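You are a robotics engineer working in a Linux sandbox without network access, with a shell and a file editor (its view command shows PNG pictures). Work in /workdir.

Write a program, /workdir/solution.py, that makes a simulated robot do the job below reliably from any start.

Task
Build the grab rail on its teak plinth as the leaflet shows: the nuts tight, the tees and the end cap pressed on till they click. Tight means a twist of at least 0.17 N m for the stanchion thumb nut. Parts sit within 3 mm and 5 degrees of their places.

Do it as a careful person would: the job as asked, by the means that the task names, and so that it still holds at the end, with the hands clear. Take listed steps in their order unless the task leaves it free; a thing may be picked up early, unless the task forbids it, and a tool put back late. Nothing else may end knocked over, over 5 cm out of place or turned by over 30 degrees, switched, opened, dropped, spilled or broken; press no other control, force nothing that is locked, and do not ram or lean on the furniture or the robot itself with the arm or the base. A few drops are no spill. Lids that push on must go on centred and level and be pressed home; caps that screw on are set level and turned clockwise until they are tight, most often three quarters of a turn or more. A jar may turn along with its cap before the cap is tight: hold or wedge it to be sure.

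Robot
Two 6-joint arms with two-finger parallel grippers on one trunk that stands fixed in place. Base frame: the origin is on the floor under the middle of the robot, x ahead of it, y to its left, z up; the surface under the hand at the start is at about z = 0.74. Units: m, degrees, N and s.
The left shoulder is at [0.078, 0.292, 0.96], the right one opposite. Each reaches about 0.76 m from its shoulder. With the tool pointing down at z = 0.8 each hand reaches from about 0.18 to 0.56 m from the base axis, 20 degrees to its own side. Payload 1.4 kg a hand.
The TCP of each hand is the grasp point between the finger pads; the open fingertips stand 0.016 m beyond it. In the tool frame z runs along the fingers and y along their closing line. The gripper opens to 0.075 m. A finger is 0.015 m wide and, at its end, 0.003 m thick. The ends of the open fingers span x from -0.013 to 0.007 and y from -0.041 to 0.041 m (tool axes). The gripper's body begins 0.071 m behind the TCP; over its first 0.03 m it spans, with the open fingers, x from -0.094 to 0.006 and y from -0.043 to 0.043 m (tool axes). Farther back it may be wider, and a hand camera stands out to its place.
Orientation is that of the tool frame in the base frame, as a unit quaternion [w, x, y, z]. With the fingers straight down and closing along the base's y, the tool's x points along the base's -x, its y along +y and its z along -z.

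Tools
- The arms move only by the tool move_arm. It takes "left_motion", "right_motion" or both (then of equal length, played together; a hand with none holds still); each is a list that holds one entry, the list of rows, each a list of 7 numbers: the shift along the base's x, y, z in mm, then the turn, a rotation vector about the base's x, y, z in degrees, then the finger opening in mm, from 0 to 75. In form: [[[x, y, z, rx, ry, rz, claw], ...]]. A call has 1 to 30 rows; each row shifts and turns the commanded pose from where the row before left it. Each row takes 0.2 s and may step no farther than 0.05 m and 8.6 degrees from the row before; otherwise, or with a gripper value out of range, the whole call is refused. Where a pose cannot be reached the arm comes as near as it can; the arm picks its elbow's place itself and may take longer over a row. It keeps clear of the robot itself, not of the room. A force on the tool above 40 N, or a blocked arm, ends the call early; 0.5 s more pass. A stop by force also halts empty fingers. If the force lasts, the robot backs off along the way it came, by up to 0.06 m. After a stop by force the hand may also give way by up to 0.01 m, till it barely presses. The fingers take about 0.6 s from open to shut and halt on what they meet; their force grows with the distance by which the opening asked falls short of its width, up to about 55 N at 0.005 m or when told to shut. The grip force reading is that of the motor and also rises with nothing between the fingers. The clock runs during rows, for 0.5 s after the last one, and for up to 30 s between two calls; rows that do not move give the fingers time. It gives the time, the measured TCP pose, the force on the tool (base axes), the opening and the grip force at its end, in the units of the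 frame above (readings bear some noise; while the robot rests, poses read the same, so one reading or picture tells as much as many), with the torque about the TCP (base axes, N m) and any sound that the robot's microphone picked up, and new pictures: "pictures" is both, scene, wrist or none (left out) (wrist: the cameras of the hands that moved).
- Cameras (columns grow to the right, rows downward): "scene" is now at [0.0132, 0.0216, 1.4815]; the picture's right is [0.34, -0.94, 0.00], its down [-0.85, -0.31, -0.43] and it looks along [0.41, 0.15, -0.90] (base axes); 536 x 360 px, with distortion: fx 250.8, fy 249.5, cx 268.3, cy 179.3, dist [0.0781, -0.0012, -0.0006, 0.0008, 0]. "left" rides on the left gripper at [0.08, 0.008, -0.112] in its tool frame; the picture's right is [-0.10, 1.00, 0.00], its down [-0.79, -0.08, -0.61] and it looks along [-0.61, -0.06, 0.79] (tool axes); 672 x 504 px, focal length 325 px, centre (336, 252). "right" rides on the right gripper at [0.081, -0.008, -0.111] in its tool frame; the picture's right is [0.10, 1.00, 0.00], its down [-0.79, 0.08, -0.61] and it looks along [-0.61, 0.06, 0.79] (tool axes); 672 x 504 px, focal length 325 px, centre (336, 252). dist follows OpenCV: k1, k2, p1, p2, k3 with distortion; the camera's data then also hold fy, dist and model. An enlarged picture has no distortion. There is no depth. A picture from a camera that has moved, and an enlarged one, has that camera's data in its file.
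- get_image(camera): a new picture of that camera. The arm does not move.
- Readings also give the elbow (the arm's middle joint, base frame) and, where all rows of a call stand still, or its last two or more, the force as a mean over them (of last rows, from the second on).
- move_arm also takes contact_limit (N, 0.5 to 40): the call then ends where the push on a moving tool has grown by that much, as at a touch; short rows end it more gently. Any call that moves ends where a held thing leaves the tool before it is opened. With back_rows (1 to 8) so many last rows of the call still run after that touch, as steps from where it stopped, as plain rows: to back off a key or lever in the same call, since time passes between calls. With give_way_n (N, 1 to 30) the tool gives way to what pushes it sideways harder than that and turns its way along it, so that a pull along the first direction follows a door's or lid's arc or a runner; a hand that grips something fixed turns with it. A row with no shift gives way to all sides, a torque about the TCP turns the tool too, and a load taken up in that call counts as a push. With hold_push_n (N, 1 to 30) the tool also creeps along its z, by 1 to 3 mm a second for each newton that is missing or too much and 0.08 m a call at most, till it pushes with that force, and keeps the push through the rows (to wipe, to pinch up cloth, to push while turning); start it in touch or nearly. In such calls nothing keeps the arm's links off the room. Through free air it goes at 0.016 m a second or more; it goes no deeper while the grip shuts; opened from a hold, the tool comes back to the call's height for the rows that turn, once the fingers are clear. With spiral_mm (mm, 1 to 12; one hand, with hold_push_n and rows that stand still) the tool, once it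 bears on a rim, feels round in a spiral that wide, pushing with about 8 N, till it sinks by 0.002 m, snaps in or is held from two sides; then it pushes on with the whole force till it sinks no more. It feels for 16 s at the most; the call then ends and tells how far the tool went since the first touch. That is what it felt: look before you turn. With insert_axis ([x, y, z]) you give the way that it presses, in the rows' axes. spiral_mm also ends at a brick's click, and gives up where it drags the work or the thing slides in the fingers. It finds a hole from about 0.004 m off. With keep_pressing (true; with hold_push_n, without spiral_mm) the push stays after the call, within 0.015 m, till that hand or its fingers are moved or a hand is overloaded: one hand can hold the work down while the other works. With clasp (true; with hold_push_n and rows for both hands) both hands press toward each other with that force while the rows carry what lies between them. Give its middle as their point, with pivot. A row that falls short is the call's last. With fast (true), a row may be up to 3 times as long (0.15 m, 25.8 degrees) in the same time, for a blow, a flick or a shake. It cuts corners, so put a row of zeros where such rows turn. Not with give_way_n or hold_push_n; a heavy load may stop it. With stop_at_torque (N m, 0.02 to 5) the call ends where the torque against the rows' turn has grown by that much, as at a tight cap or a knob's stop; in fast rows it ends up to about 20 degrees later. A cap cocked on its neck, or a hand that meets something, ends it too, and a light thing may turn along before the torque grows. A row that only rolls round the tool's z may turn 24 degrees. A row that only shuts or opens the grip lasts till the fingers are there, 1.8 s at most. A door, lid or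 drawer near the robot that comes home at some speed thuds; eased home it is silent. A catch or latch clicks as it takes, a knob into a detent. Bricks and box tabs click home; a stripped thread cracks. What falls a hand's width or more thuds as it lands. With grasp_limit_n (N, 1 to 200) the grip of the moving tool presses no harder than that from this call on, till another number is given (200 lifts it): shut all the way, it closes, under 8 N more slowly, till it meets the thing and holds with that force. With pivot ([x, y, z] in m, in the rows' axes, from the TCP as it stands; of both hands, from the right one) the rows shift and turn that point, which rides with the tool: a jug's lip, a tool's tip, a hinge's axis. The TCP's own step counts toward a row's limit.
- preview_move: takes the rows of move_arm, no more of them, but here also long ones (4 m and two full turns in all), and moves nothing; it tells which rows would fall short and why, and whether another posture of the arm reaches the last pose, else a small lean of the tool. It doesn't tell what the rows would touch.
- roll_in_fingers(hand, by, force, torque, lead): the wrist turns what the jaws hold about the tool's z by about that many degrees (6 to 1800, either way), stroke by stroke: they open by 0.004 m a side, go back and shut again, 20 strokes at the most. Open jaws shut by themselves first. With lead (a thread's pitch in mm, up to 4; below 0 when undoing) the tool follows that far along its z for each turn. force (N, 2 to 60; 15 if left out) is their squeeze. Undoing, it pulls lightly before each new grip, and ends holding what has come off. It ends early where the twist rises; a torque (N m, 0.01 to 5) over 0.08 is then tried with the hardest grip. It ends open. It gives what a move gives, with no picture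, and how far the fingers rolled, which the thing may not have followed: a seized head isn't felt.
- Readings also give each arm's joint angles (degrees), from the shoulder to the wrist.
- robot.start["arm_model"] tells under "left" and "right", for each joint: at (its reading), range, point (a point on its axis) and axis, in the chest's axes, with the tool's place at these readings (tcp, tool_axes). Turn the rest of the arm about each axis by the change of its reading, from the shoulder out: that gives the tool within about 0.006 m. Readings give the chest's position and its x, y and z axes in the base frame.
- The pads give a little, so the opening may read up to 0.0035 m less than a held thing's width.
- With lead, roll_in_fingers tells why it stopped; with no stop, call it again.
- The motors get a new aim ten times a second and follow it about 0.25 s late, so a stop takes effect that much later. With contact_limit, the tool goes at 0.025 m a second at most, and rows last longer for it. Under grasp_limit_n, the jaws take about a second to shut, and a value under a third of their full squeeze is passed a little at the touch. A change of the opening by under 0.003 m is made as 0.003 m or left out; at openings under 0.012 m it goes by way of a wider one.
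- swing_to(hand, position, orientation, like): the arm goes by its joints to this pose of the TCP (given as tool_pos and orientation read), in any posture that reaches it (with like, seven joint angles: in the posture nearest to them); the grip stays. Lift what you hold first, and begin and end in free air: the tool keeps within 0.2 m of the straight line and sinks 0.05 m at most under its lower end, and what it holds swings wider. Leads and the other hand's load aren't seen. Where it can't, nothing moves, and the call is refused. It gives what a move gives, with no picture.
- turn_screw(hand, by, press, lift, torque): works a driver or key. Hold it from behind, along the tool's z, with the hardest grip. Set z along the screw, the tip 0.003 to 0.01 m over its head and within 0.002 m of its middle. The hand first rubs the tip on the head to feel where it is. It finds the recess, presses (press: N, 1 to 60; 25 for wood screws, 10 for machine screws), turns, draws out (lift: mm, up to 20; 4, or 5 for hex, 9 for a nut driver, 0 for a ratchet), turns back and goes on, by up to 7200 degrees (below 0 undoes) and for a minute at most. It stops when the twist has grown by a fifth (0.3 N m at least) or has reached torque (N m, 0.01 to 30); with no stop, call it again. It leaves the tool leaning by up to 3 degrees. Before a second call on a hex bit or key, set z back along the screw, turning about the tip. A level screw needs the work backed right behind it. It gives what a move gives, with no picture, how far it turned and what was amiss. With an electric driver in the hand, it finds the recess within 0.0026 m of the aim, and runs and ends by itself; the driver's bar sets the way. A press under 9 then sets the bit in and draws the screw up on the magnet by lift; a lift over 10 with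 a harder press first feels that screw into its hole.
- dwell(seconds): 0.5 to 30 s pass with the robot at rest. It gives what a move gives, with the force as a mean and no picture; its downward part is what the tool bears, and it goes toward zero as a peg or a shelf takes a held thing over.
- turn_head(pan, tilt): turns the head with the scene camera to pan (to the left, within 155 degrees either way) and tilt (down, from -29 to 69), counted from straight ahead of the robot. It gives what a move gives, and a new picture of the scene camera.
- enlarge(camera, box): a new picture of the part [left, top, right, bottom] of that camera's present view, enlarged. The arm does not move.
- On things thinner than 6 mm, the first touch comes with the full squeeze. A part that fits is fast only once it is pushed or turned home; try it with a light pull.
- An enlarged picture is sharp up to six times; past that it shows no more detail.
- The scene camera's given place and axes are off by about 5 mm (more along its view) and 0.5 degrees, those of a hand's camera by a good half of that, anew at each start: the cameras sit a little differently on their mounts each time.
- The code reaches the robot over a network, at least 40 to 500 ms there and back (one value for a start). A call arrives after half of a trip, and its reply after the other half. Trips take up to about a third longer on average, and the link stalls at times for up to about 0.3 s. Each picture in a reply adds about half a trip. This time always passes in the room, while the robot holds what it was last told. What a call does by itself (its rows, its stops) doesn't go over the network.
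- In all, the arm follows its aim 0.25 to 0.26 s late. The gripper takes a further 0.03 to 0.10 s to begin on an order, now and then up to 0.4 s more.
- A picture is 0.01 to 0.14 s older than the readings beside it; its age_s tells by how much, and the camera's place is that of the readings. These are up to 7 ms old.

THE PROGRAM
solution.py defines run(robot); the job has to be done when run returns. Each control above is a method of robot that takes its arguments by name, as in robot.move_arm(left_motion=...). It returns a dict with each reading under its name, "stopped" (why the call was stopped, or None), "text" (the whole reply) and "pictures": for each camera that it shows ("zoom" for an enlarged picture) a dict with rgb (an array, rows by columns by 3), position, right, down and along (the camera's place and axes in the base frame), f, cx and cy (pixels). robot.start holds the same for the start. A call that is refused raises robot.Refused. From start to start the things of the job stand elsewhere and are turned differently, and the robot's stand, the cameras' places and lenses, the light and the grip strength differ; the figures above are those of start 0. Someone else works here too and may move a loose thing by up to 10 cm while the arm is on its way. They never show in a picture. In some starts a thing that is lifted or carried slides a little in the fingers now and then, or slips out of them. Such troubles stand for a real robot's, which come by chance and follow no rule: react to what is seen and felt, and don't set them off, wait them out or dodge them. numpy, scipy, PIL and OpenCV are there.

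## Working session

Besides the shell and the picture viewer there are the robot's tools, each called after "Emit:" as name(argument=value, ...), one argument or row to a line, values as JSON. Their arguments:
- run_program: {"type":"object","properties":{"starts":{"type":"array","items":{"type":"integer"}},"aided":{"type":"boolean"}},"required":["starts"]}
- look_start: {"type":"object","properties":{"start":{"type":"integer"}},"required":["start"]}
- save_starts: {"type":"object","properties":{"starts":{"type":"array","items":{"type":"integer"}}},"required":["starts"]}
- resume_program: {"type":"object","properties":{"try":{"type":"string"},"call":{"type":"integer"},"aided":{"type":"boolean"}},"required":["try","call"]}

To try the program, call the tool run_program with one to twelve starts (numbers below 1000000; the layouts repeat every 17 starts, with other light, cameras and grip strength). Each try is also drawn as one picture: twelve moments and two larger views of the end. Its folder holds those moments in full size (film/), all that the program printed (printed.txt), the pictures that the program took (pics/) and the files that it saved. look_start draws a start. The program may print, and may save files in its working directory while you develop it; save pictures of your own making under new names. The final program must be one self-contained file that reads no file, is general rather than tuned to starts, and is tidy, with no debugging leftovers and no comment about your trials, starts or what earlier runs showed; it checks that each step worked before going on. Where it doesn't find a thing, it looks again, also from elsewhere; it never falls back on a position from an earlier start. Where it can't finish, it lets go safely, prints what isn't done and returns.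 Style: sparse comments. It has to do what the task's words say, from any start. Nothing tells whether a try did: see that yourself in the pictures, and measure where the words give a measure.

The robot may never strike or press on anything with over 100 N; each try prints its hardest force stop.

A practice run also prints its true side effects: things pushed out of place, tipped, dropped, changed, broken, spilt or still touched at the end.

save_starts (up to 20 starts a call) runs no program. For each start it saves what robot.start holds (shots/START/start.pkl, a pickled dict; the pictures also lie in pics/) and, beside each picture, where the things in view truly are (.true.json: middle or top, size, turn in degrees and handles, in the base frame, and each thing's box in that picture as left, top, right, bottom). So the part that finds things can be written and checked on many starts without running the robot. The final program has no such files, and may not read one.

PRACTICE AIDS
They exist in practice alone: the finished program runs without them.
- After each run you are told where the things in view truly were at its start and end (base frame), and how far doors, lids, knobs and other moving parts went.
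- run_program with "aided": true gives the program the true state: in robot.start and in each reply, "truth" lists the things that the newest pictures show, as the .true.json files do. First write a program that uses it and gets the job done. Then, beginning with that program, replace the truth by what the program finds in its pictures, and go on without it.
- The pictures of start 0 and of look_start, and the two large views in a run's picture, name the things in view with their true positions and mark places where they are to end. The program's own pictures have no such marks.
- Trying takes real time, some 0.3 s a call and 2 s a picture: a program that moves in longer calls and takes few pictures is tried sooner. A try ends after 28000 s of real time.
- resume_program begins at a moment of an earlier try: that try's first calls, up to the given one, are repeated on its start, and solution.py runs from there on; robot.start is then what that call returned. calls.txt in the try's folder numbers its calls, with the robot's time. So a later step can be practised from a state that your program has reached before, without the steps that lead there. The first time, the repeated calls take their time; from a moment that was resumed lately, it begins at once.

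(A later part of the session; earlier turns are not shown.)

```bash
cd /workdir && cat src/j_job.py src/m_run.py
```

```text
# ---------------------------------------------------------------- the steps of the leaflet

STUDS = box((50, -50), (0,), (0,))
NUT_START = 41.0


def turns(seat, axis, angles):
    return [seat @ turn(axis, angle) for angle in angles]


class Stanchions(Work):
    def make_room(self):
        """Slides the plinth away from the robot if the hands could not turn the near nuts."""
        world = self.world
        T = world.plinth.pose
        if apply(T, box((-50,), (-100, 100), (0,)))[:, 0].min() > 0.238:
            return
        rest = world.one('rest')
        farthest = apply(rest.pose, REST.points)[:, 0].min() - PLINTH.high[0] + 40 * MM
        goal = pose((min(0.308, farthest), T[1, 3], TABLE))
        self.drag([goal, shift(-11 * MM) @ goal])
        self.survey()

    def drag(self, goals):
        """Takes the plinth by its far studs and slides it through these poses."""
        world, grips = self.world, {}
        for arm, side in zip(self.arms, SIDES):
            obstacles = world.obstacles(arm, [world.plinth])
            options = []
            for yaw, pitch in itertools.product(range(-30, 46, 15), (-10, 0, 10)):
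                grip = shift(50 * MM, side * 100 * MM, 36 * MM) @ turn(EZ, -side * yaw) @ pointing(EY, pitch) @ shift(0, 0, -8 * MM)
                q = arm.solve(np.array([shift(z=z) @ T @ grip for T in (world.plinth.pose, *goals) for z in (0, 40 * MM)]))
                if arm.room(q).min() > 3:
                    room = world.clearance(arm, q[:2], 30, obstacles, most=15 * MM).min() / MM
                    options.append((room + min(arm.room(q).min(), 12) - abs(pitch) / 4 - abs(yaw) / 10, grip))
            if not options:
                raise Failed('the plinth is out of reach')
            grips[arm] = max(options, key=lambda option: option[0])[1]
            arm.claw = 30
            self.travel(arm, arm.solve(shift(z=40 * MM) @ world.plinth.pose @ grips[arm]))
            self.measure(arm)
            self.run_up(arm, shift(z=22 * MM) @ world.plinth.pose @ grips[arm], -EZ)
            self.advance(arm, world.plinth.pose @ grips[arm])
        for arm in self.arms:
            self.set_claw(arm, 0)
        note('studs', [arm.width for arm in self.arms])
        if min(arm.width for arm in self.arms) < 2:
            raise Missing('the fingers missed a stud')
        for goal in goals:
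            lag = np.zeros((2, 3))
            for _ in range(6):
                paths = self.lines({arm: shift(*more) @ goal @ grips[arm] for arm, more in zip(self.arms, lag)}, 4)
                self.play({arm: arm.lead(path) for arm, path in paths.items()})
                studs = np.array([arm.tool()[:3, 3] - (goal @ grips[arm])[:3, 3] for arm in self.arms]) * (1, 1, 0)
                note('drag', studs.ravel() / MM, [arm.force for arm in self.arms])
                if np.abs(studs[:, 0]).max() < 2.5 * MM:
                    break
                lag = np.clip(lag - np.clip(studs, -14 * MM, 14 * MM) * (1, 0, 0), -45 * MM, 45 * MM)
        self.play({arm: arm.q[None] for arm in self.arms})
        world.plinth.pose = goals[-1]
        self.sight.calibrator.forget_place(goals[-1], 8, 3)
        for arm in self.arms:
            self.set_claw(arm, 30)
            self.rise(arm, 45 * MM)
            self.measure(arm)

    def lay(self, name, side):
        """Puts a pad or a stanchion over a pair of studs."""
        height = PLINTH_TOP if name == 'pad' else PAD_TOP
        drop, seat = STUD_TOP - height, shift(0, side * 100 * MM, height * MM)
        if self.adopt(name, seat):
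            return
        arm, seat = self.bring(name, turns(seat, EZ, (0, 180)), EZ, drop + 20, (21, 31))
        self.enter(arm, seat, EZ, drop, 6, STUDS)
        self.advance(arm, self.tool_for(arm, seat, (0, 0, -2)), 3)
        self.leave(arm, seat)

    def set_nut(self, seat):
        drop = STUD_TOP - NUT_START
        arm, seat = self.bring('nut', turns(seat, EZ, range(0, 360, 20)), EZ, drop + 20, (26, 31))
        self.enter(arm, seat, EZ, drop, 5, np.zeros((1, 3)))
        return self.leave(arm, seat, (0, 3))

    def fasten(self, stud):
        seat = shift(*stud[:2], NUT_START * MM)
        nut = self.adopt('nut', seat, (0, 3, -3, -6)) or self.set_nut(seat)
        try:
            self.screw(nut)
        except Exception:
            self.world.things.remove(nut)
            raise

    def set_tee(self, side):
        drop, seat = POST_TOP + 35 - RAIL_HEIGHT, shift(0, side * 100 * MM, RAIL_HEIGHT * MM)
        if self.is_home('tee', seat):
            return
        if tee := self.adopt('tee', seat, (0, 4, 8, 12, 16)):
            if (tee.seat - seat)[2, 3] < 1.2 * MM:
                tee.seat = seat
                return
            arm = self.pinch_seated(tee, self.arms, -EZ, 17)
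        else:
            arm, seat = self.bring('tee', turns(seat, EZ, (0, 180)), EZ, drop + 20, (12, 17))
            self.enter(arm, seat, EZ, drop, 6, box((0,), (-20, 20), (-35,)))
        self.press_home(arm, seat, EZ, 46 if tee else 38)

    def nut_tool(self, nut, yaw, pitch):
        """The tool pose that pinches a nut on its stud, with the fingertips clear of the plate."""
        T = shift(*nut.seat[:3, 3]) @ shift(z=9 * MM) @ turn(EZ, yaw) @ pointing(EY, pitch) @ shift(MM, 0, -10 * MM)
        T[2, 3] += nut.seat[2, 3] + (6 - pitch / 10) * MM - apply(T, FINGERTIPS)[:, 2].min()
        return self.world.plinth.pose @ T

    def stroke_window(self, nut):
        """The arm, its pitch and the first and last heading of the longest handy stroke."""
        yaws, options = np.arange(-180, 181, 3), []
        seat, nut.seat = nut.seat, shift(*nut.seat[:2, 3], PLATE_TOP * MM)
        for arm, pitch in itertools.product(self.arms, (-10, 0, 10, 20, 30)):
            tools = np.array([self.nut_tool(nut, yaw, pitch) for yaw in yaws])
            q = arm.solve(tools)
            good = (arm.room(q) > 3.5) & (arm.room(arm.solve(shift(z=32 * MM) @ tools)) > 1)
            if good.any():
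                obstacles = self.world.obstacles(arm, [nut], alone=True)
                good[good] = self.world.clearance(arm, q[good], 31, obstacles, most=8 * MM) > 2 * MM
            for first, last in np.flatnonzero(np.diff(np.r_[0, good, 0])).reshape(-1, 2) - (0, 1):
                while last - first > 46:
                    first, last = (first + 1, last) if abs(q[first, 5]) > abs(q[last, 5]) else (first, last - 1)
                span = yaws[last] - yaws[first]
                stretch = max(0, 30 - arm.room(q[first:last + 1] * (1, 1, 1, 1, 1, 0)).min()) / 100
                options.append((span * (1 - abs(pitch) / 80 - stretch), span, arm, pitch, yaws[last], yaws[first]))
        nut.seat = seat
        options = [option for option in options if option[1] > 24]
        if not options:
            raise Failed('no room to turn a nut')
        return max(options, key=lambda option: option[0])[2:]

    def screw(self, nut):
        """Runs a nut down its stud, stroke by stroke, till its twist rises."""
        arm, pitch, first, last = self.stroke_window(nut)
        note('window', arm.name, pitch, first, last)
        self.park(self.other(arm))
        arm.claw = 36
        self.travel(arm, arm.solve(shift(z=25 * MM) @ self.nut_tool(nut, first, pitch)))
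        self.measure(arm)
        self.run_up(arm, shift(z=14 * MM) @ self.nut_tool(nut, first, pitch), -EZ)
        self.advance(arm, self.nut_tool(nut, first, pitch))
        trim, stops, turned_by = np.zeros(3), 0, (NUT_START - nut.seat[2, 3] / MM) * 360
        for stroke in itertools.count():
            yaws = np.linspace(first, last, math.ceil((first - last) / (13 if turned_by < 1900 else 7)) + 1)
            path = arm.solve(np.array([shift(*trim) @ self.nut_tool(nut, yaw, pitch) for yaw in yaws]))
            try:
                self.play({arm: np.c_[np.vstack([arm.aim, arm.lead(path[1:])]), [0] * len(yaws)]}, fast=True,
                          grasp_limit_n=40 if turned_by < 2700 else 200, stop_at_torque=0.3)
                stops = 0
            except Stopped as stop:
                if 'torque' not in str(stop):
                    raise
                stops += 1
            if abs(arm.width - 24) > 4:
                raise Missing('the fingers did not close on the nut')
            yaw = heading((inv(self.world.plinth.pose) @ arm.tool())[:3, 1]) - 90
            turned_by += wrap(first - yaw - 90) + 90
            nut.seat = shift(*nut.seat[:2, 3], max(PLATE_TOP, NUT_START - turned_by / 360) * MM)
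            note('stroke', stroke, '%.0f' % turned_by, 'tq %.2f' % arm.torque[2], 'w %.1f' % arm.width, stops, nut_truth(nut))
            if stops:
                self.set_claw(arm, 32)
                self.regain_step(arm)
                path = np.vstack([path[yaws > first - wrap(first - yaw - 90) - 91], arm.middle()])
            if stops >= (1 if turned_by > 1700 else 3) or turned_by > 3600:
                break
            self.play({arm: np.c_[np.vstack([arm.aim, arm.lead(path[-2::-1])]), [32] * len(path)]}, fast=True)
            trim += 0.4 * gap(arm.tool(), self.nut_tool(nut, first, pitch))[:3]
            if stroke % 6 == 5:
                self.sight.plinth(arm, self.look(arm))
        self.set_claw(arm, 36)
        self.withdraw(arm)
        T = self.seated(arm, nut, (0, 3, 6))
        note('nut seat', T is not None and T[:3, 3] / MM)
        if not stops or T is None or T[2, 3] > (PLATE_TOP + 3.5) * MM:
            raise Failed('a nut is not tight')


# ---------------------------------------------------------------- the whole job

class Job(Rail):
    def steps(self):
        sides = {1: 'left', -1: 'right'}
        return ([('finding the parts', self.begin), ('making room', self.make_room)]
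                + [(f'the {sides[side]} {name}', self.lay, name, side) for name in ('pad', 'stanchion') for side in SIDES]
                + [(f'nut {k + 1}', self.fasten, stud) for k, stud in enumerate(box((50, -50), (100, -100), (0,))[[0, 2, 1, 3]])]
                + [(f'the {sides[side]} tee', self.set_tee, side) for side in SIDES]
                + [('the grip and the tube', self.thread_tube), ('the end cap', self.set_cap), ('centring the grip', self.finish)])

    def begin(self):
        self.survey()
        for arm in self.arms:
            self.calibrate(arm)
        self.world.skew = (self.world.plinth.middle - self.plinth_from_head) * (1, 1, 0)
        self.survey()

    def give_up(self):
        """Lays down what the hands hold and takes them away."""
        for step, *what in [(self.free_grip,)] * self.right.busy + [(self.recover,)] * 2 + [(self.park, arm) for arm in self.arms]:
            try:
                step(*what)
            except Exception as trouble:
                print('While letting go:', trouble)

    def build(self, first=0):
        steps = self.steps()
        for k, (name, *step) in enumerate(steps[first:], first):
            try:
                self.attempt(*step)
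            except Exception as trouble:
                print(f'Stopped at {name}: {trouble}. Not done:', ', '.join(step[0] for step in steps[k:]))
                return self.give_up()
            checkpoint(self, k + 1)
        print('The grab rail is built.')


def run(robot):
    job = Job(robot)
    job.wake()
    job.build()
```

```bash
cd /workdir && cat src/g_hands.py
```

```text
# ---------------------------------------------------------------- moving things

REACH = 0.715
PARK = np.array([0, -55, 138, 8, 90, 0]) * DEG


class Move:
    """An arm and a grasp that take a thing to a place."""

    def __init__(self, arm, grasp, place):
        self.arm, self.grasp, self.place = arm, grasp, place


def awkward(q):
    """The cost of a wrist that is wound far round, of a stretched arm, and of one that is folded so that its elbow stands out."""
    elbow = q[..., 2] / DEG
    return (q[..., 5] / 3) ** 2 + (np.maximum(elbow - 135, 0) / 20) ** 2 + (np.maximum(EASY + 8 - elbow, 0) / 8) ** 2


def drawn_back(T, distance):
    return T @ shift(z=-distance)


class Hands(Body):
    def __init__(self, robot):
        super().__init__(robot)
        self.world = World(self.arms)
        self.sight, self.retrying = Sight(self, self.world), False

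    def wake(self):
        """Folds both arms out of the scene camera's view; a hand that stands out to the side is lifted in over the stair rail."""
        for arm in self.arms:
            high = np.array([0, -35, 80, 0, 90, 0]) * DEG
            over = [arm.q + np.array([0, -18, 0, -25, 0, 0]) * DEG, np.r_[arm.q[0], high[1:]], high] if arm.q[0] < -10 * DEG else []
            self.follow(arm, over + [PARK])
            self.regain_step(arm)

    def travel(self, arm, q):
        for _ in range(2):
            if not arm.in_step:
                self.regain_step(arm)
            self.follow(arm, self.world.route(arm, q), rest=1)
            note('   travel', arm.name, arm.load and arm.load.name, (arm.middle() - q) / DEG, q / DEG)
            if np.abs(arm.middle() - q).max() < 3 * DEG:
                break
            arm.in_step = False

    def park(self, arm, fold=0):
        q = PARK + np.array([0, 0, 0, fold, 0, 0]) * DEG
        if np.abs(arm.q - q).max() > 3 * DEG and not arm.busy and not (arm.load and arm.load.name == 'tube'):
            self.travel(arm, q)

    def lines(self, goals, length):
        """Joint paths on which the tools go straight, by at most that many mm a row."""
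        moves = {arm: gap(arm.tool(), T) for arm, T in goals.items()}
        count = max(math.ceil(max(norm(d[:3]) / (length * MM), norm(d[3:]) / (5 * DEG), 1)) for d in moves.values())
        paths = {arm: arm.solve(np.array([moved(arm.tool(), d * k / count) for k in range(1, count + 1)])) for arm, d in moves.items()}
        for arm, path in paths.items():
            if arm.room(path).min() < 0.5:
                raise Failed(f'the {arm.name} arm cannot reach')
        return paths

    def glide(self, arm, T, length=15):
        self.play({arm: arm.lead(self.lines({arm: T}, length)[arm])})

    def run_up(self, arm, T, way, again=False):
        """Comes to a pose along a way, with each joint on the side of its play on which going on will keep it.

        Done again, it makes up for the lag that the joints have shown so far."""
        q, behind = arm.solve(np.array([T, shift(*(-8 * MM * way)) @ T]))
        if arm.room(np.array([q, behind])).min() < 0.5:
            raise Failed(f'the {arm.name} arm cannot reach')
        if self.world.clearance(arm, q, None, [(shape, B, 0) for shape, B, _ in self.world.obstacles(arm)], most=0)[0] < -3 * MM:
            raise Failed(f'no room for the {arm.name} hand')
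        if not again:
            arm.sides, arm.lag, arm.run_ups = np.where(np.abs(q - behind) > 0.02 * DEG, np.sign(q - behind), 1), np.zeros(6), 0
        run = arm.sides * np.maximum(np.abs(q - behind), 0.6 * DEG)
        aim, back = arm.aims(q, arm.sides) + arm.lag, arm.aims(q - run, -arm.sides) + arm.lag
        first = np.linspace(arm.aim, back, 2 + int(norm(gap(arm.tool(), T)[:3]) / (12 * MM)))[1:]
        self.play({arm: np.vstack([first, back, aim - np.outer([0.9, 0.65, 0.4, 0.2, 0.07, 0], run)])})
        arm.motion, arm.run_ups = arm.sides.copy(), arm.run_ups + 1
        arm.lag = arm.lag + (q - arm.middle()) / (arm.run_ups + 0.4)
        lag_log(arm, 0)
        note('   run', arm.run_ups, gap(T, arm.tool())[:3] / MM, np.round((q - arm.middle()) * arm.sides / DEG * 100))

    def advance(self, arm, T, length=4):
        """Goes on after a run-up."""
        path, start = self.lines({arm: T}, length)[arm], arm.middle()
        path = np.vstack([path[:-1], (np.vstack([start, path])[-2] + 2 * path[-1]) / 3, path[-1]])
        aims = arm.aims(path, np.sign(path[-1] - start)) + arm.lag
        self.play({arm: np.where(np.abs(path[-1] - start) > 0.3 * DEG, aims, arm.aim + path - start)})

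    def strain(self, arm, T, force):
        """The aims at which the arm's soft joints press with a force, and without a twist, where the tool stands at T."""
        q = arm.solve(T)
        give = arm.jacobian(q, T[:3, 3])[:3].T @ force / STIFFNESS
        return arm.aims(q, np.clip(give / DEAD_BAND, -1, 1)) + give

    def set_claw(self, arm, opening, squeeze=200):
        arm.claw = opening
        self.play({arm: arm.aim[None]}, grasp_limit_n=squeeze)

    def rise(self, arm, height, along=EZ):
        """Lifts the hand, tipping it where the wrist has no more room."""
        q = arm.solve(shift(*(height * along)) @ arm.tool())
        if arm.room(q) > 1:
            self.glide(arm, shift(*(height * along)) @ arm.tool(), 12)
        elif not np.isnan(q).any():
            self.follow(arm, [np.clip(q, arm.limits[0] + 2 * DEG, arm.limits[1] - 2 * DEG)], length=12)
        else:
            self.follow(arm, [arm.middle() - np.array([0, height / 0.6, 0, 0, 0, 0])], length=12)

    def take_view(self, arm, views, obstacles):
        """Goes to the cheapest of the views (cost, target, tool orientation, height in the picture, distance) that it can."""
        for bend, (_, target, R, height, distance) in itertools.product((EASY, STRETCHED), sorted(views, key=lambda view: view[0])):
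            sight = arm.mount[:3, :3] @ np.array([0, -height, 1]) / math.hypot(height, 1)
            T = shift(*(target - R[:3, :3] @ (arm.mount[:3, 3] + distance * sight))) @ R
            q = arm.solve(T)
            if T[2, 3] > TABLE + 0.11 and arm.room(q, bend) > 7 and self.world.clearance(arm, q, arm.claw, obstacles)[0] > 22 * MM:
                self.travel(arm, q)
                return True
        return False

    def overlook(self, arm, target, swing=0, pitch=5, lean=0):
        """Turns a hand's camera on a point from a quarter of a metre off, with the hand swung, pitched and leant about so far."""
        self.park(self.other(arm))
        bearing = heading(target - arm.points[0])
        views = [(2 * (1 - ease) + abs(tip) / 20 + abs(distance - 0.25) * 10, target,
                  turn(EZ, bearing + swing * ease) @ turn(EX, lean * ease) @ pointing(EY, pitch + tip), 0.38, distance)
                 for ease, tip, distance in itertools.product((1, 0.7, 0.4, 0), (0, -12, 12, -24, 24), (0.25, 0.22, 0.28))]
        return self.take_view(arm, views, self.world.obstacles(arm))

    def calibrate(self, arm):
        """Looks at the plinth from several sides to learn where the arm truly is."""
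        side = 1 if arm is self.left else -1
        for swing, pitch, lean in ((0, 5, 0), (60, 5, 0), (25, 30, -20), (-60, 5, 0), (-10, 15, 25)):
            if self.overlook(arm, apply(self.world.plinth.pose, (0, side * 30 * MM, PLINTH_TOP * MM)), side * swing, pitch, side * lean):
                view = self.look(arm)
                self.sight.fingers(arm, view)
                self.sight.plinth(arm, view, 35 * MM)
        if self.sight.calibrator.views[arm] < 3:
            raise Failed(f'the {arm.name} hand does not find the plinth')

    def within_reach(self, thing):
        """A thing's pose, drawn in if it seems to lie beyond the longest reach: so far out, places are known less well."""
        way = min((thing.middle - arm.points[0] for arm in self.arms), key=norm) * (1, 1, 0)
        return shift(*way * min(0, REACH / norm(way) - 1)) @ thing.pose

    def reaching(self, arm, T):
        """A tool pose, drawn in by a few mm if the arm is too short for it."""
        way = arm.points[0] - T[:3, 3]
        poses = np.array([shift(*way / norm(way) * k * MM) @ T for k in range(9)])
        return poses[np.argmax(arm.room(arm.solve(poses)) > 1.5)]

    def moves(self, thing, start, places, arms, choosy=False, lift=30 * MM * EZ, lean=70, level=False, accept=None):
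        """The best move of a thing from a pose to one of the places (pose, cost), where the tool may lean so far; or None."""
        found = grasps(thing.kind, start)
        if not found or not places:
            return None
        tools, costs = np.array([grasp.tool for grasp in found]), np.array([grasp.cost for grasp in found])
        above = np.array([drawn_back(grasp.tool, grasp.over + 14 * MM) for grasp in found])
        ends, prices = np.array([T for T, _ in places]), np.array([cost for _, cost in places])
        fair = ends[:, 2, :3] @ tools[:, :3, 2].T < -math.cos(lean * DEG)
        if level:
            fair &= np.abs(ends[:, 2, :3] @ tools[:, :3, 1].T) < np.abs(tools[:, :3, 1] @ start[2, :3]) + 0.1
        start = shift(z=max(0, TABLE - lowest(thing.shape, start))) @ start
        up, bend, options, poses = shift(z=4 * MM), EASY if choosy else STRETCHED, [], {}
        for arm in (arm for arm in arms if not arm.busy):
            taking = arm.solve(np.stack([up @ start @ tools, start @ above, shift(z=22 * MM) @ start @ tools], -3))
            ease = arm.room(taking, bend).min(-1)
            p, g = np.nonzero(fair & (ease > 2))
            if len(g):
                T = ends[p] @ tools[g]
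                giving = arm.solve(np.stack([up @ T, drawn_back(T, 30 * MM), shift(*lift) @ T], -3))
                room = arm.room(giving, bend - 2 * choosy).min(-1)
                cost = costs[g] + prices[p] + (10 / np.maximum(room, 1)) ** 1.5 + (8 / ease[g]) ** 1.5 + awkward(giving[:, 0]) + awkward(taking[g, 0])
                options += [(cost[k], arm, g[k], p[k], taking[g[k]], giving[k]) for k in np.flatnonzero(room > 4)]
                poses[arm] = self.world.obstacles(arm, [thing], alone=not self.other(arm).busy)
        options.sort(key=lambda option: option[0])
        known, accepted = {}, {}

        def clearance(arm, q, opening=None):
            """From all things; with no opening, from the robot's body."""
            key = arm, opening, np.round(q[0] / (0.7 * DEG)).tobytes()
            if key not in known:
                known[key] = min(self.world.clearance(arm, q, opening, poses[arm], most=8 * MM) if opening else self.world.from_body(arm, q))
            return known[key]

        for margin, play, berth in ((5.5, 15, 15), (5.5, 15, 0), (3.5, 15, 0), (2, 15, 0), (1.5, 8, 0)):
            for _, arm, g, p, taking, giving in options:
                grasp = found[g]
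                grasp.opening = min(75, grasp.width + play)
                if berth and min(clearance(arm, taking), clearance(arm, giving)) < berth * MM:
                    continue
                if clearance(arm, taking, grasp.opening) < margin * MM:
                    continue
                if clearance(arm, giving, grasp.width + 8) < min(margin, 4) * MM:
                    continue
                if accept and p not in accepted:
                    accepted[p] = accept(settled(thing.kind, places[p][0]))
                if accepted.get(p, True):
                    return Move(arm, grasp, places[p][0])
        return None

    def approach(self, arm, thing, grasp):
        """Brings the open hand over a thing and measures it; False if it is not where it was thought to be."""
        self.park(self.other(arm))
        obstacles = self.world.obstacles(arm)
        T = thing.pose @ grasp.tool
        arm.claw = max(grasp.opening, 50)
        views = [arm.solve(drawn_back(T, grasp.over + distance * MM)) for distance in (58, 43, 28, 14)]
        views = [q for q in views if arm.room(q, EASY) > 2] or [q for q in views if arm.room(q) > 2]
        if not views:
            raise Failed(f'no place from which to look at the {thing.name}')
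        self.travel(arm, views[int(np.argmax(self.world.clearance(arm, views, arm.claw, obstacles, most=20 * MM)))])
        before = thing.pose
        if not self.sight.loose(self.look_at(arm, thing, 28 * MM), thing, 22 * MM, anyhow=True):
            raise Missing(f'the {thing.name} is not where it was')
        T = self.reaching(arm, thing.pose @ grasp.tool)
        change, q = gap(before @ grasp.tool, thing.pose @ grasp.tool), arm.solve(np.array([T, drawn_back(T, grasp.over + 8 * MM)]))
        return norm(change[:3]) < 6 * MM and norm(change[3:]) < 6 * DEG and arm.room(q).min() > 1

    def pick(self, arm, thing, grasp):
        """Pinches a thing that the hand has approached, and lifts it a little."""
        arm.claw = grasp.opening
        T, over, thing.origin = self.reaching(arm, thing.pose @ grasp.tool), grasp.over, thing.pose
        self.run_up(arm, drawn_back(T, over), T[:3, 2])
        for _ in range(3):
            if not self.sight.loose(self.look_at(arm, thing), thing, 6 * MM):
                raise Missing(f'the {thing.name} is not where it was')
            T = self.reaching(arm, thing.pose @ grasp.tool)
            miss = norm(gap(arm.tool(), drawn_back(T, over))[:3])
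            if miss > 2 * MM:
                self.run_up(arm, drawn_back(T, over), T[:3, 2], again=True)
            if miss < 5 * MM:
                break
        self.advance(arm, T, 5)
        note('pick', thing.name, gap(T, arm.tool())[:3] / MM, arm.force, arm.q / DEG)
        for limit in (2, 3):
            if norm(gap(arm.tool(), T)[:3]) > limit * MM:
                self.run_up(arm, T, T[:3, 2], again=True)
                note('pick again', gap(T, arm.tool())[:3] / MM, arm.force)
        if norm(gap(arm.tool(), T)[:3]) > 4 * MM:
            raise Failed(f'the fingers do not get round the {thing.name}')
        self.close_on(arm, thing, grasp)
        self.rise(arm, 22 * MM)
        self.check_load(arm)

    def close_on(self, arm, thing, grasp):
        self.set_claw(arm, 0, thing.kind.squeeze)
        if abs(arm.width + 1 - grasp.width) > 4:
            raise Missing(f'the fingers did not close on the {thing.name}')
        grip = inv(arm.tool()) @ thing.pose
        grip[1, 3] = inv(grasp.tool)[1, 3]
        arm.load, arm.way_out, arm.weight, arm.weight_at = thing, EZ, thing.kind.weight, apply(grip, thing.shape.middle)
        thing.grip, thing.seat, thing.share = grip, None, 0.8

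    def pinch_seated(self, thing, arms, way, lean=70):
        """Pinches a mounted thing where it sits, with the joints set to go on along a way; gives the arm."""
        move = self.moves(thing, thing.pose, [(thing.pose, 0)], arms, lift=10 * MM * EZ, lean=lean)
        if not move:
            raise Failed(f'the {thing.name} is out of reach')
        arm, grasp = move.arm, move.grasp
        self.park(self.other(arm))
        arm.claw = grasp.opening
        self.travel(arm, arm.solve(drawn_back(thing.pose @ grasp.tool, 45 * MM)))
        self.measure(arm)
        self.glide(arm, thing.pose @ grasp.tool, 8)
        for again in (False, True):
            self.run_up(arm, thing.pose @ grasp.tool, self.world.plinth.pose[:3, :3] @ way, again)
        self.close_on(arm, thing, grasp)
        return arm

    def check_load(self, arm):
        if not self.holds(arm):
            raise Missing(f'the {arm.load.name} has left the fingers')

    def holds(self, arm):
        return arm.load is not None and arm.width > arm.load.kind.pinches[0][2] - 6

    def release(self, arm, extra=9):
        thing, tool = arm.load, arm.tool()
        thing.pose, arm.load = tool @ thing.grip, None
        self.set_claw(arm, min(75, arm.width + extra + 1))

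    def measure(self, arm, load=True):
        """Sees the plinth, and the thing in the hand, with that hand's camera."""
        view = self.look(arm)
        if not self.sight.plinth(arm, view):
            raise Missing('the plinth is not where it was')
        if arm.load:
            self.check_load(arm)
            if load and not self.sight.held(arm, self.look_at(arm, arm.load) if arm.load.shape.radius < SMALL else view):
                raise Missing(f'the {arm.load.name} is not in the fingers as it should be')
        return view

    def seated(self, arm, thing, heights, way=EZ):
        """Measures the plinth and a thing on it, which may stand at these heights (mm) off its seat; gives its pose there, or None."""
        view = self.measure(arm)
        return self.sight.seated(self.look_at(arm, thing) if thing.shape.radius < SMALL else view, thing, np.outer(heights, way))

    def tool_for(self, arm, seat, offset=(0, 0, 0)):
        """The tool pose that puts its load at a seat on the plinth, shifted by an offset in mm."""
        return self.world.plinth.pose @ shift(*np.multiply(offset, MM)) @ seat @ inv(arm.load.grip)

    def line_up(self, arm, seat, way, distance, points, measure=None, within=1.0 * MM):
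        """Brings the held thing to a distance (mm) from its seat, back along a way, with its points in line with their places."""
        for attempt in range(4):
            self.run_up(arm, self.tool_for(arm, seat, way * distance), -self.world.plinth.pose[:3, :3] @ way, attempt > 0)
            (measure or self.measure)(arm)
            error = apply(inv(self.world.plinth.pose) @ arm.load.pose, points) - apply(seat, points)
            note('line_up', attempt, error.ravel() / MM, gap(inv(self.world.plinth.pose) @ arm.load.pose, seat)[3:] / DEG)
            if np.linalg.norm(error - np.outer(error @ way, way), axis=1).max() < within * (1 + attempt / 3):
                break

    def height_over(self, arm, seat, way=EZ):
        self.world.settle()
        return ((inv(self.world.plinth.pose) @ arm.load.pose)[:3, 3] - seat[:3, 3]) @ way / MM

    def wiggle(self, arm, T, way, radius, pivot=None, push=0.0):
        """Moves the tool round a pose in a spiral, pushing against a way with so many N; about a pivot, the radius is an angle."""
        u = np.cross(way, EX if abs(way[0]) < 0.7 else EZ)
        s = np.linspace(0, 1, 26)
        ring = radius * np.sqrt(s) * np.exp(1j * 2 * math.pi * 3.2 * np.sqrt(s))
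        offsets = [z.real * u + z.imag * np.cross(way, u) for z in (*ring, ring[-1] / 2, 0j)]
        moves = [shift(*offset) if pivot is None else pose(pivot, rot(offset)) @ pose(-pivot) for offset in offsets]
        give = arm.jacobian(arm.q, T[:3, 3])[:3].T @ way * -push / STIFFNESS
        self.play({arm: arm.lead(arm.solve(np.array(moves) @ T)) + arm.lag + give})
```

```bash
cd /workdir && cat src/h_work.py
```

```text
# ---------------------------------------------------------------- fetching and placing

class Work(Hands):
    def survey(self):
        """Looks over the table with both arms folded away; if things are missing, again with the hands held otherwise."""
        world = self.world
        for fold, pan in ((0, 0), (-45, 8)):
            for arm in self.arms:
                self.park(arm, fold)
            found = Survey(*scene_views(self.robot, pan, TILES), world)
            note('survey', [(thing.name, *(thing.middle / MM).round().astype(int).tolist()) for thing in found.things if thing.seat is None], found.corner / MM)
            plinth, mounted, self.plinth_from_head = found.things[0], world.mounted(), found.things[0].middle
            for thing in found.things:
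                thing.pose = shift(*world.skew) @ thing.pose
            if not world.things or norm((plinth.middle - world.plinth.middle)[:2]) > 14 * MM:
                self.sight.calibrator.forget_place(plinth.pose, 6 if world.things else 3, 1)
            else:
                plinth = world.plinth
            world.things = ([plinth] + mounted + [arm.load for arm in self.arms if arm.load]
                            + [thing for thing in found.things[1:] if thing.seat is None])
            world.corner, world.clutter = found.corner + world.skew[:2], found.clutter
            if all(len(world.all(name)) == looks[0] for name, looks in LOOKS.items()):
                break

    def attempt(self, step, *what, tries=6):
        """Does a step; after trouble, frees the hands, looks round and does it anew."""
        for done in range(tries):
            self.retrying = done > 0
            try:
                if done:
                    self.recover()
                return step(*what)
            except Exception as trouble:
                note_trouble(self, step, trouble)
                self.world.upset = True
                if done == tries - 1:
                    raise
                print(f'Trying again, for {trouble}.')

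    def recover(self):
        free = [arm for arm in self.arms if not arm.busy]
        for arm in free:
            if not arm.in_step:
                self.regain_step(arm)
            if not self.holds(arm):
                arm.load = None
                self.set_claw(arm, min(75, max(arm.claw, arm.width + 10)))
            with contextlib.suppress(Failed):
                if arm.tool()[2, 3] < TABLE + 0.17:
                    self.rise(arm, 42 * MM, arm.way_out) if arm.load else self.withdraw(arm)
            arm.way_out = EZ
        # The tube is too long to be folded away with an arm.
        if not self.right.busy and not any(arm.load and arm.load.name == 'tube' for arm in free):
            self.survey()
        for arm in free:
            if arm.load:
                self.put_away(arm)

    def spots(self, thing, toward):
        """Free places, on the table or the plinth, at which a thing may be put down: (pose, cost)."""
        world, reach = self.world, thing.shape.radius
        grid = [(x, y, TABLE) for x in np.arange(0.27, 0.6, 0.025) for y in world.corner[1] - np.arange(0.04, 0.8, 0.025)
                if min(x - world.corner[0], world.corner[1] - y) > reach + 15 * MM]
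        points = np.vstack([grid, apply(world.plinth.pose, box((-20, 0, 20), (-20, 0, 20), (PLINTH_TOP,)))])
        free = np.full(len(points), np.inf)
        for shape, T, _ in world.obstacles(self.left, [thing], alone=True):
            for height in (4 * MM, 20 * MM):
                distance = np.min([solid.distance(apply(inv(T), points + height * EZ)) for solid in shape.solids[:1 if shape is PLINTH else None]], 0)
                free = np.minimum(free, np.where((points[:, 2] > TABLE) & (shape is PLINTH), np.inf, distance))
        way = np.linalg.norm(points - thing.middle, axis=1) + np.linalg.norm(points - toward, axis=1)
        edge = np.minimum(points[:, 0] - world.corner[0], world.corner[1] - points[:, 1])
        cost = way / 0.2 + 0.04 / np.maximum(free - reach, MM) + (0.09 / edge) ** 2
        chosen = []
        for k in np.argsort(cost):
            if free[k] > reach + 12 * MM and all(norm(points[k] - points[i]) > 45 * MM for i in chosen):
                chosen.append(k)
        return [(points[k], cost[k]) for k in chosen[:16]]

    def put_down_places(self, thing, spots, rests, tipped=False):
        """Places (pose, cost) at these spots; a thing that is set down a little tipped rights itself."""
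        places, tips = [], [(FLAT, 0)] + [(turn(axis, side * 12), 2.0) for axis in (EX, EY) for side in SIDES] * tipped
        for (point, cost), (rest, period), (tip, more) in itertools.product(spots, rests, tips):
            angles = range(0, 360, 20 if period or tipped else 60)
            places += [(T, cost + more) for T in laid(thing.shape, shift(z=-lowest(thing.shape, tip @ rest)) @ tip @ rest, point, angles)]
        return places

    def plan(self, thing, final, toward):
        """The next move toward the one that final(pose, choosy) gives, and whether it is that one itself."""
        start, rests, spots = self.within_reach(thing), thing.kind.rests, functools.cache(lambda: self.spots(thing, toward))

        def relay(start, rest, accept=None):
            for first in range(0, len(spots()), 4):
                places = self.put_down_places(thing, spots()[first:first + 4], [rest], rest is not resting(thing.kind, start))
                if move := self.moves(thing, start, places, self.arms, choosy, level=True, accept=accept):
                    return move

        def handy(T):
            return relay(T, rests[-1], lambda T: final(T, choosy))

        now = resting(thing.kind, start)
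        between = rests[1] if now is rests[0] and len(rests) > 2 else now
        for choosy in (True, False):
            if move := final(start, choosy):
                return move, True
            if move := handy(start) or relay(start, between, handy) or between is not now and relay(start, now, lambda T: relay(T, between)):
                return move, False
        raise Failed(f'no way to take the {thing.name} to its place')

    def fetch(self, thing, final, toward, take=True):
        """Takes a thing into the hand as final asks, or only readies it: it is put elsewhere where one grasp will not do."""
        for _ in range(7):
            for _ in range(3):
                move, direct = self.plan(thing, final, toward)
                if direct and not take:
                    return move
                if self.approach(move.arm, thing, move.grasp):
                    break
            self.pick(move.arm, thing, move.grasp)
            if direct:
                return move
            self.put_down(move.arm, move.place)
        raise Failed(f'the {thing.name} could not be taken up as it has to be')

    def put_down(self, arm, place):
        thing = arm.load
        self.travel(arm, arm.solve(shift(z=22 * MM) @ place @ inv(thing.grip)))
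        self.check_load(arm)
        T = place @ inv(thing.grip)
        self.run_up(arm, shift(z=6 * MM) @ T, -EZ)
        self.advance(arm, shift(z=-2 * MM) @ T, 2)
        self.release(arm)
        thing.pose = settled(thing.kind, pose((*thing.pose[:2, 3], place[2, 3]), place[:3, :3]))
        self.withdraw(arm)

    def put_away(self, arm):
        """Lays down what a hand holds, in whatever way it may sit in the fingers."""
        thing = arm.load
        self.sight.held(arm, self.look_at(arm, thing))
        obstacles = self.world.obstacles(arm)
        places = self.put_down_places(thing, self.spots(thing, thing.middle), thing.kind.rests, True) + [(thing.origin, 6)]
        if thing.name in ('tube', 'grip'):
            x, _, z = inv(thing.grip)[:3, 2]
            places += [(T @ turn(EY, -heading((-z, -x))), cost) for T, cost in places]
        tools = np.array([T @ inv(thing.grip) for T, _ in places])
        q = arm.solve(np.stack([shift(z=4 * MM) @ tools, shift(z=25 * MM) @ tools], 1))
        for k in np.argsort([cost for _, cost in places] + 6 * tools[:, 2, 2] + 20 / np.maximum(arm.room(q).min(-1), 1)):
            if arm.room(q[k]).min() > 3 and self.world.clearance(arm, q[k], arm.width + 10, obstacles).min() > 2 * MM:
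                self.travel(arm, q[k, 1])
                try:
                    self.play({arm: arm.lead(self.lines({arm: shift(z=-6 * MM) @ tools[k]}, 3)[arm])}, contact_limit=6)
                except Stopped:
                    pass
                self.release(arm)
                self.regain_step(arm)
                self.withdraw(arm)
                return self.survey()
        raise Failed(f'no place to lay the {thing.name} down')

    def withdraw(self, arm, distance=40 * MM):
        """Draws a hand back along its fingers, or more upward and ahead where the robot's body is in the way."""
        back = -arm.tool()[:3, 2]
        ways = [way / norm(way) for way in (back, back + EZ, EZ, EZ + EX / 2, EZ + EX)]
        room = self.world.from_body(arm, arm.solve(np.array([shift(*distance * way) @ arm.tool() for way in ways])))
        self.rise(arm, distance, ways[np.argmax(np.minimum(room, 8 * MM))])

    def bring(self, name, seats, way, distance, leans, arms=None, take=True):
        """Fetches the handiest loose thing of a sort and holds it some way (mm) off one of the seats; gives the arm and that seat.

        leans: how far the tool may lean there, by choice and at need."""
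        world = self.world
        loose = [thing for thing in world.all(name) if thing.seat is None]
        if not loose:
            raise Missing(f'no {name} is to be seen')
        side, goal = np.sign(seats[0][1, 3]), (world.plinth.pose @ seats[0])[:3, 3]
        thing = max(loose, key=lambda thing: side * thing.middle[1] + (norm(thing.middle - goal) < 50 * MM))

        def final(start, choosy):
            places = [(world.plinth.pose @ seat, 0) for seat in seats]
            return self.moves(thing, start, places, arms or self.arms, choosy, world.plinth.pose[:3, :3] @ way * distance * MM, leans[not choosy])

        move = self.fetch(thing, final, goal, take)
        seat = min(seats, key=lambda T: norm(gap(world.plinth.pose @ T, move.place)))
        if take:
            self.travel(move.arm, move.arm.solve(self.tool_for(move.arm, seat, way * distance)))
            move.arm.way_out = world.plinth.pose[:3, :3] @ way
        return move.arm, seat

    def enter(self, arm, seat, way, drop, depth, points):
        """Brings the held thing onto what it meets that far (mm) from its seat, and makes sure that it has gone on by depth."""
        self.heard = ''
        self.measure(arm)
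        for _ in range(5):
            self.line_up(arm, seat, way, drop + 4, points)
            self.advance(arm, self.tool_for(arm, seat, way * (drop - depth - 2)), 2.5)
            self.measure(arm, load=False)
            note('ENTRY', arm.load.name, drop, '%.1f' % self.height_over(arm, seat, way), arm.force)
            if self.height_over(arm, seat, way) < drop - 0.7 * depth:
                return
            self.wiggle(arm, self.tool_for(arm, seat, way * (drop - depth)), way, 4.5 * MM)
            self.sight.calibrator.loosen(2, 1)
            self.measure(arm, load=False)
            note('WIGGLE', '%.1f' % self.height_over(arm, seat, way), arm.force)
            if self.height_over(arm, seat, way) < drop - 0.5 * depth:
                return
            self.rise(arm, 14 * MM, way)
            self.measure(arm)
        raise Failed(f'the {arm.load.name} does not go on')

    def clicked(self):
        return 'snap' in self.heard or 'click' in self.heard

    def press(self, pushes):
        """Pushes each hand, where it stands at a pose, with a growing share of a force (N) till something clicks."""
        last = {arm: arm.aim for arm in pushes}
        try:
            for share in np.linspace(0.25, 1, 7):
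                self.play({arm: np.linspace(arm.aim, self.strain(arm, T, share * force), 5)[[1, 2, 3, 4, 4]] for arm, (T, force) in pushes.items()})
                note('press', '%.2f' % share, [(arm.force, gap(T, arm.tool()) / UNITS) for arm, (T, _) in pushes.items()], self.heard)
                if self.clicked():
                    break
        finally:
            self.play({arm: np.linspace(arm.aim, last[arm], 8)[1:] for arm in pushes})

    def press_home(self, arm, seat, way, force, backing=()):
        """Presses the held thing on against a way. It is let go whatever happens, for it may sit fast."""
        name = arm.load.name
        try:
            self.advance(arm, self.tool_for(arm, seat, way * 4), 2.5)
            self.press(dict([(arm, (self.tool_for(arm, seat, way * 2), self.world.plinth.pose[:3, :3] @ way * -force)), *backing]))
        finally:
            self.let_go(arm, seat)
        if not self.clicked():
            raise Failed(f'the {name} does not click')

    def is_home(self, name, seat):
        return self.clicked() and any(thing.name == name and norm(gap(thing.seat, seat)[:3]) < MM for thing in self.world.mounted())

    def let_go(self, arm, seat):
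        thing = arm.load
        self.release(arm)
        thing.seat = seat
        self.sight.calibrator.loosen(2, 1)
        self.withdraw(arm)

    def leave(self, arm, seat, heights=(0,)):
        """Lets go of a thing at its seat, draws back and measures how it sits."""
        thing = arm.load
        self.let_go(arm, seat)
        for _ in range(3):
            T = self.seated(arm, thing, heights)
            note('LEFT', thing.name, T is not None and gap(seat, T) / UNITS)
            if T is not None:
                return thing
            self.rise(arm, 20 * MM)
        thing.seat = None
        raise Missing(f'the {thing.name} is not at its place')

    def adopt(self, name, seat, heights=(0,), way=EZ):
        """After trouble, looks whether a thing has got to its seat all the same; gives that thing, or None."""
        world, arm = self.world, self.left if seat[1, 3] > 0 else self.right
        if not self.retrying:
            return None
        thing, arm.claw = Thing(name, world.plinth.pose @ seat), 75
        if not self.overlook(arm, thing.middle):
            return None
        near = [other for other in world.all(name) if norm(other.middle - thing.middle) < 25 * MM]
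        world.things, thing.seat = [other for other in world.things if other not in near], seat
        T = self.seated(arm, thing, heights, way)
        note('ADOPT', name, T is not None and gap(seat, T) / UNITS)
        if T is None:
            world.things += [other for other in near if other.seat is None]
            return None
        thing.seat = shift(*way * (gap(seat, T)[:3] @ way) * (len(heights) > 1)) @ seat
        world.things.append(thing)
        world.settle()
        return thing
```

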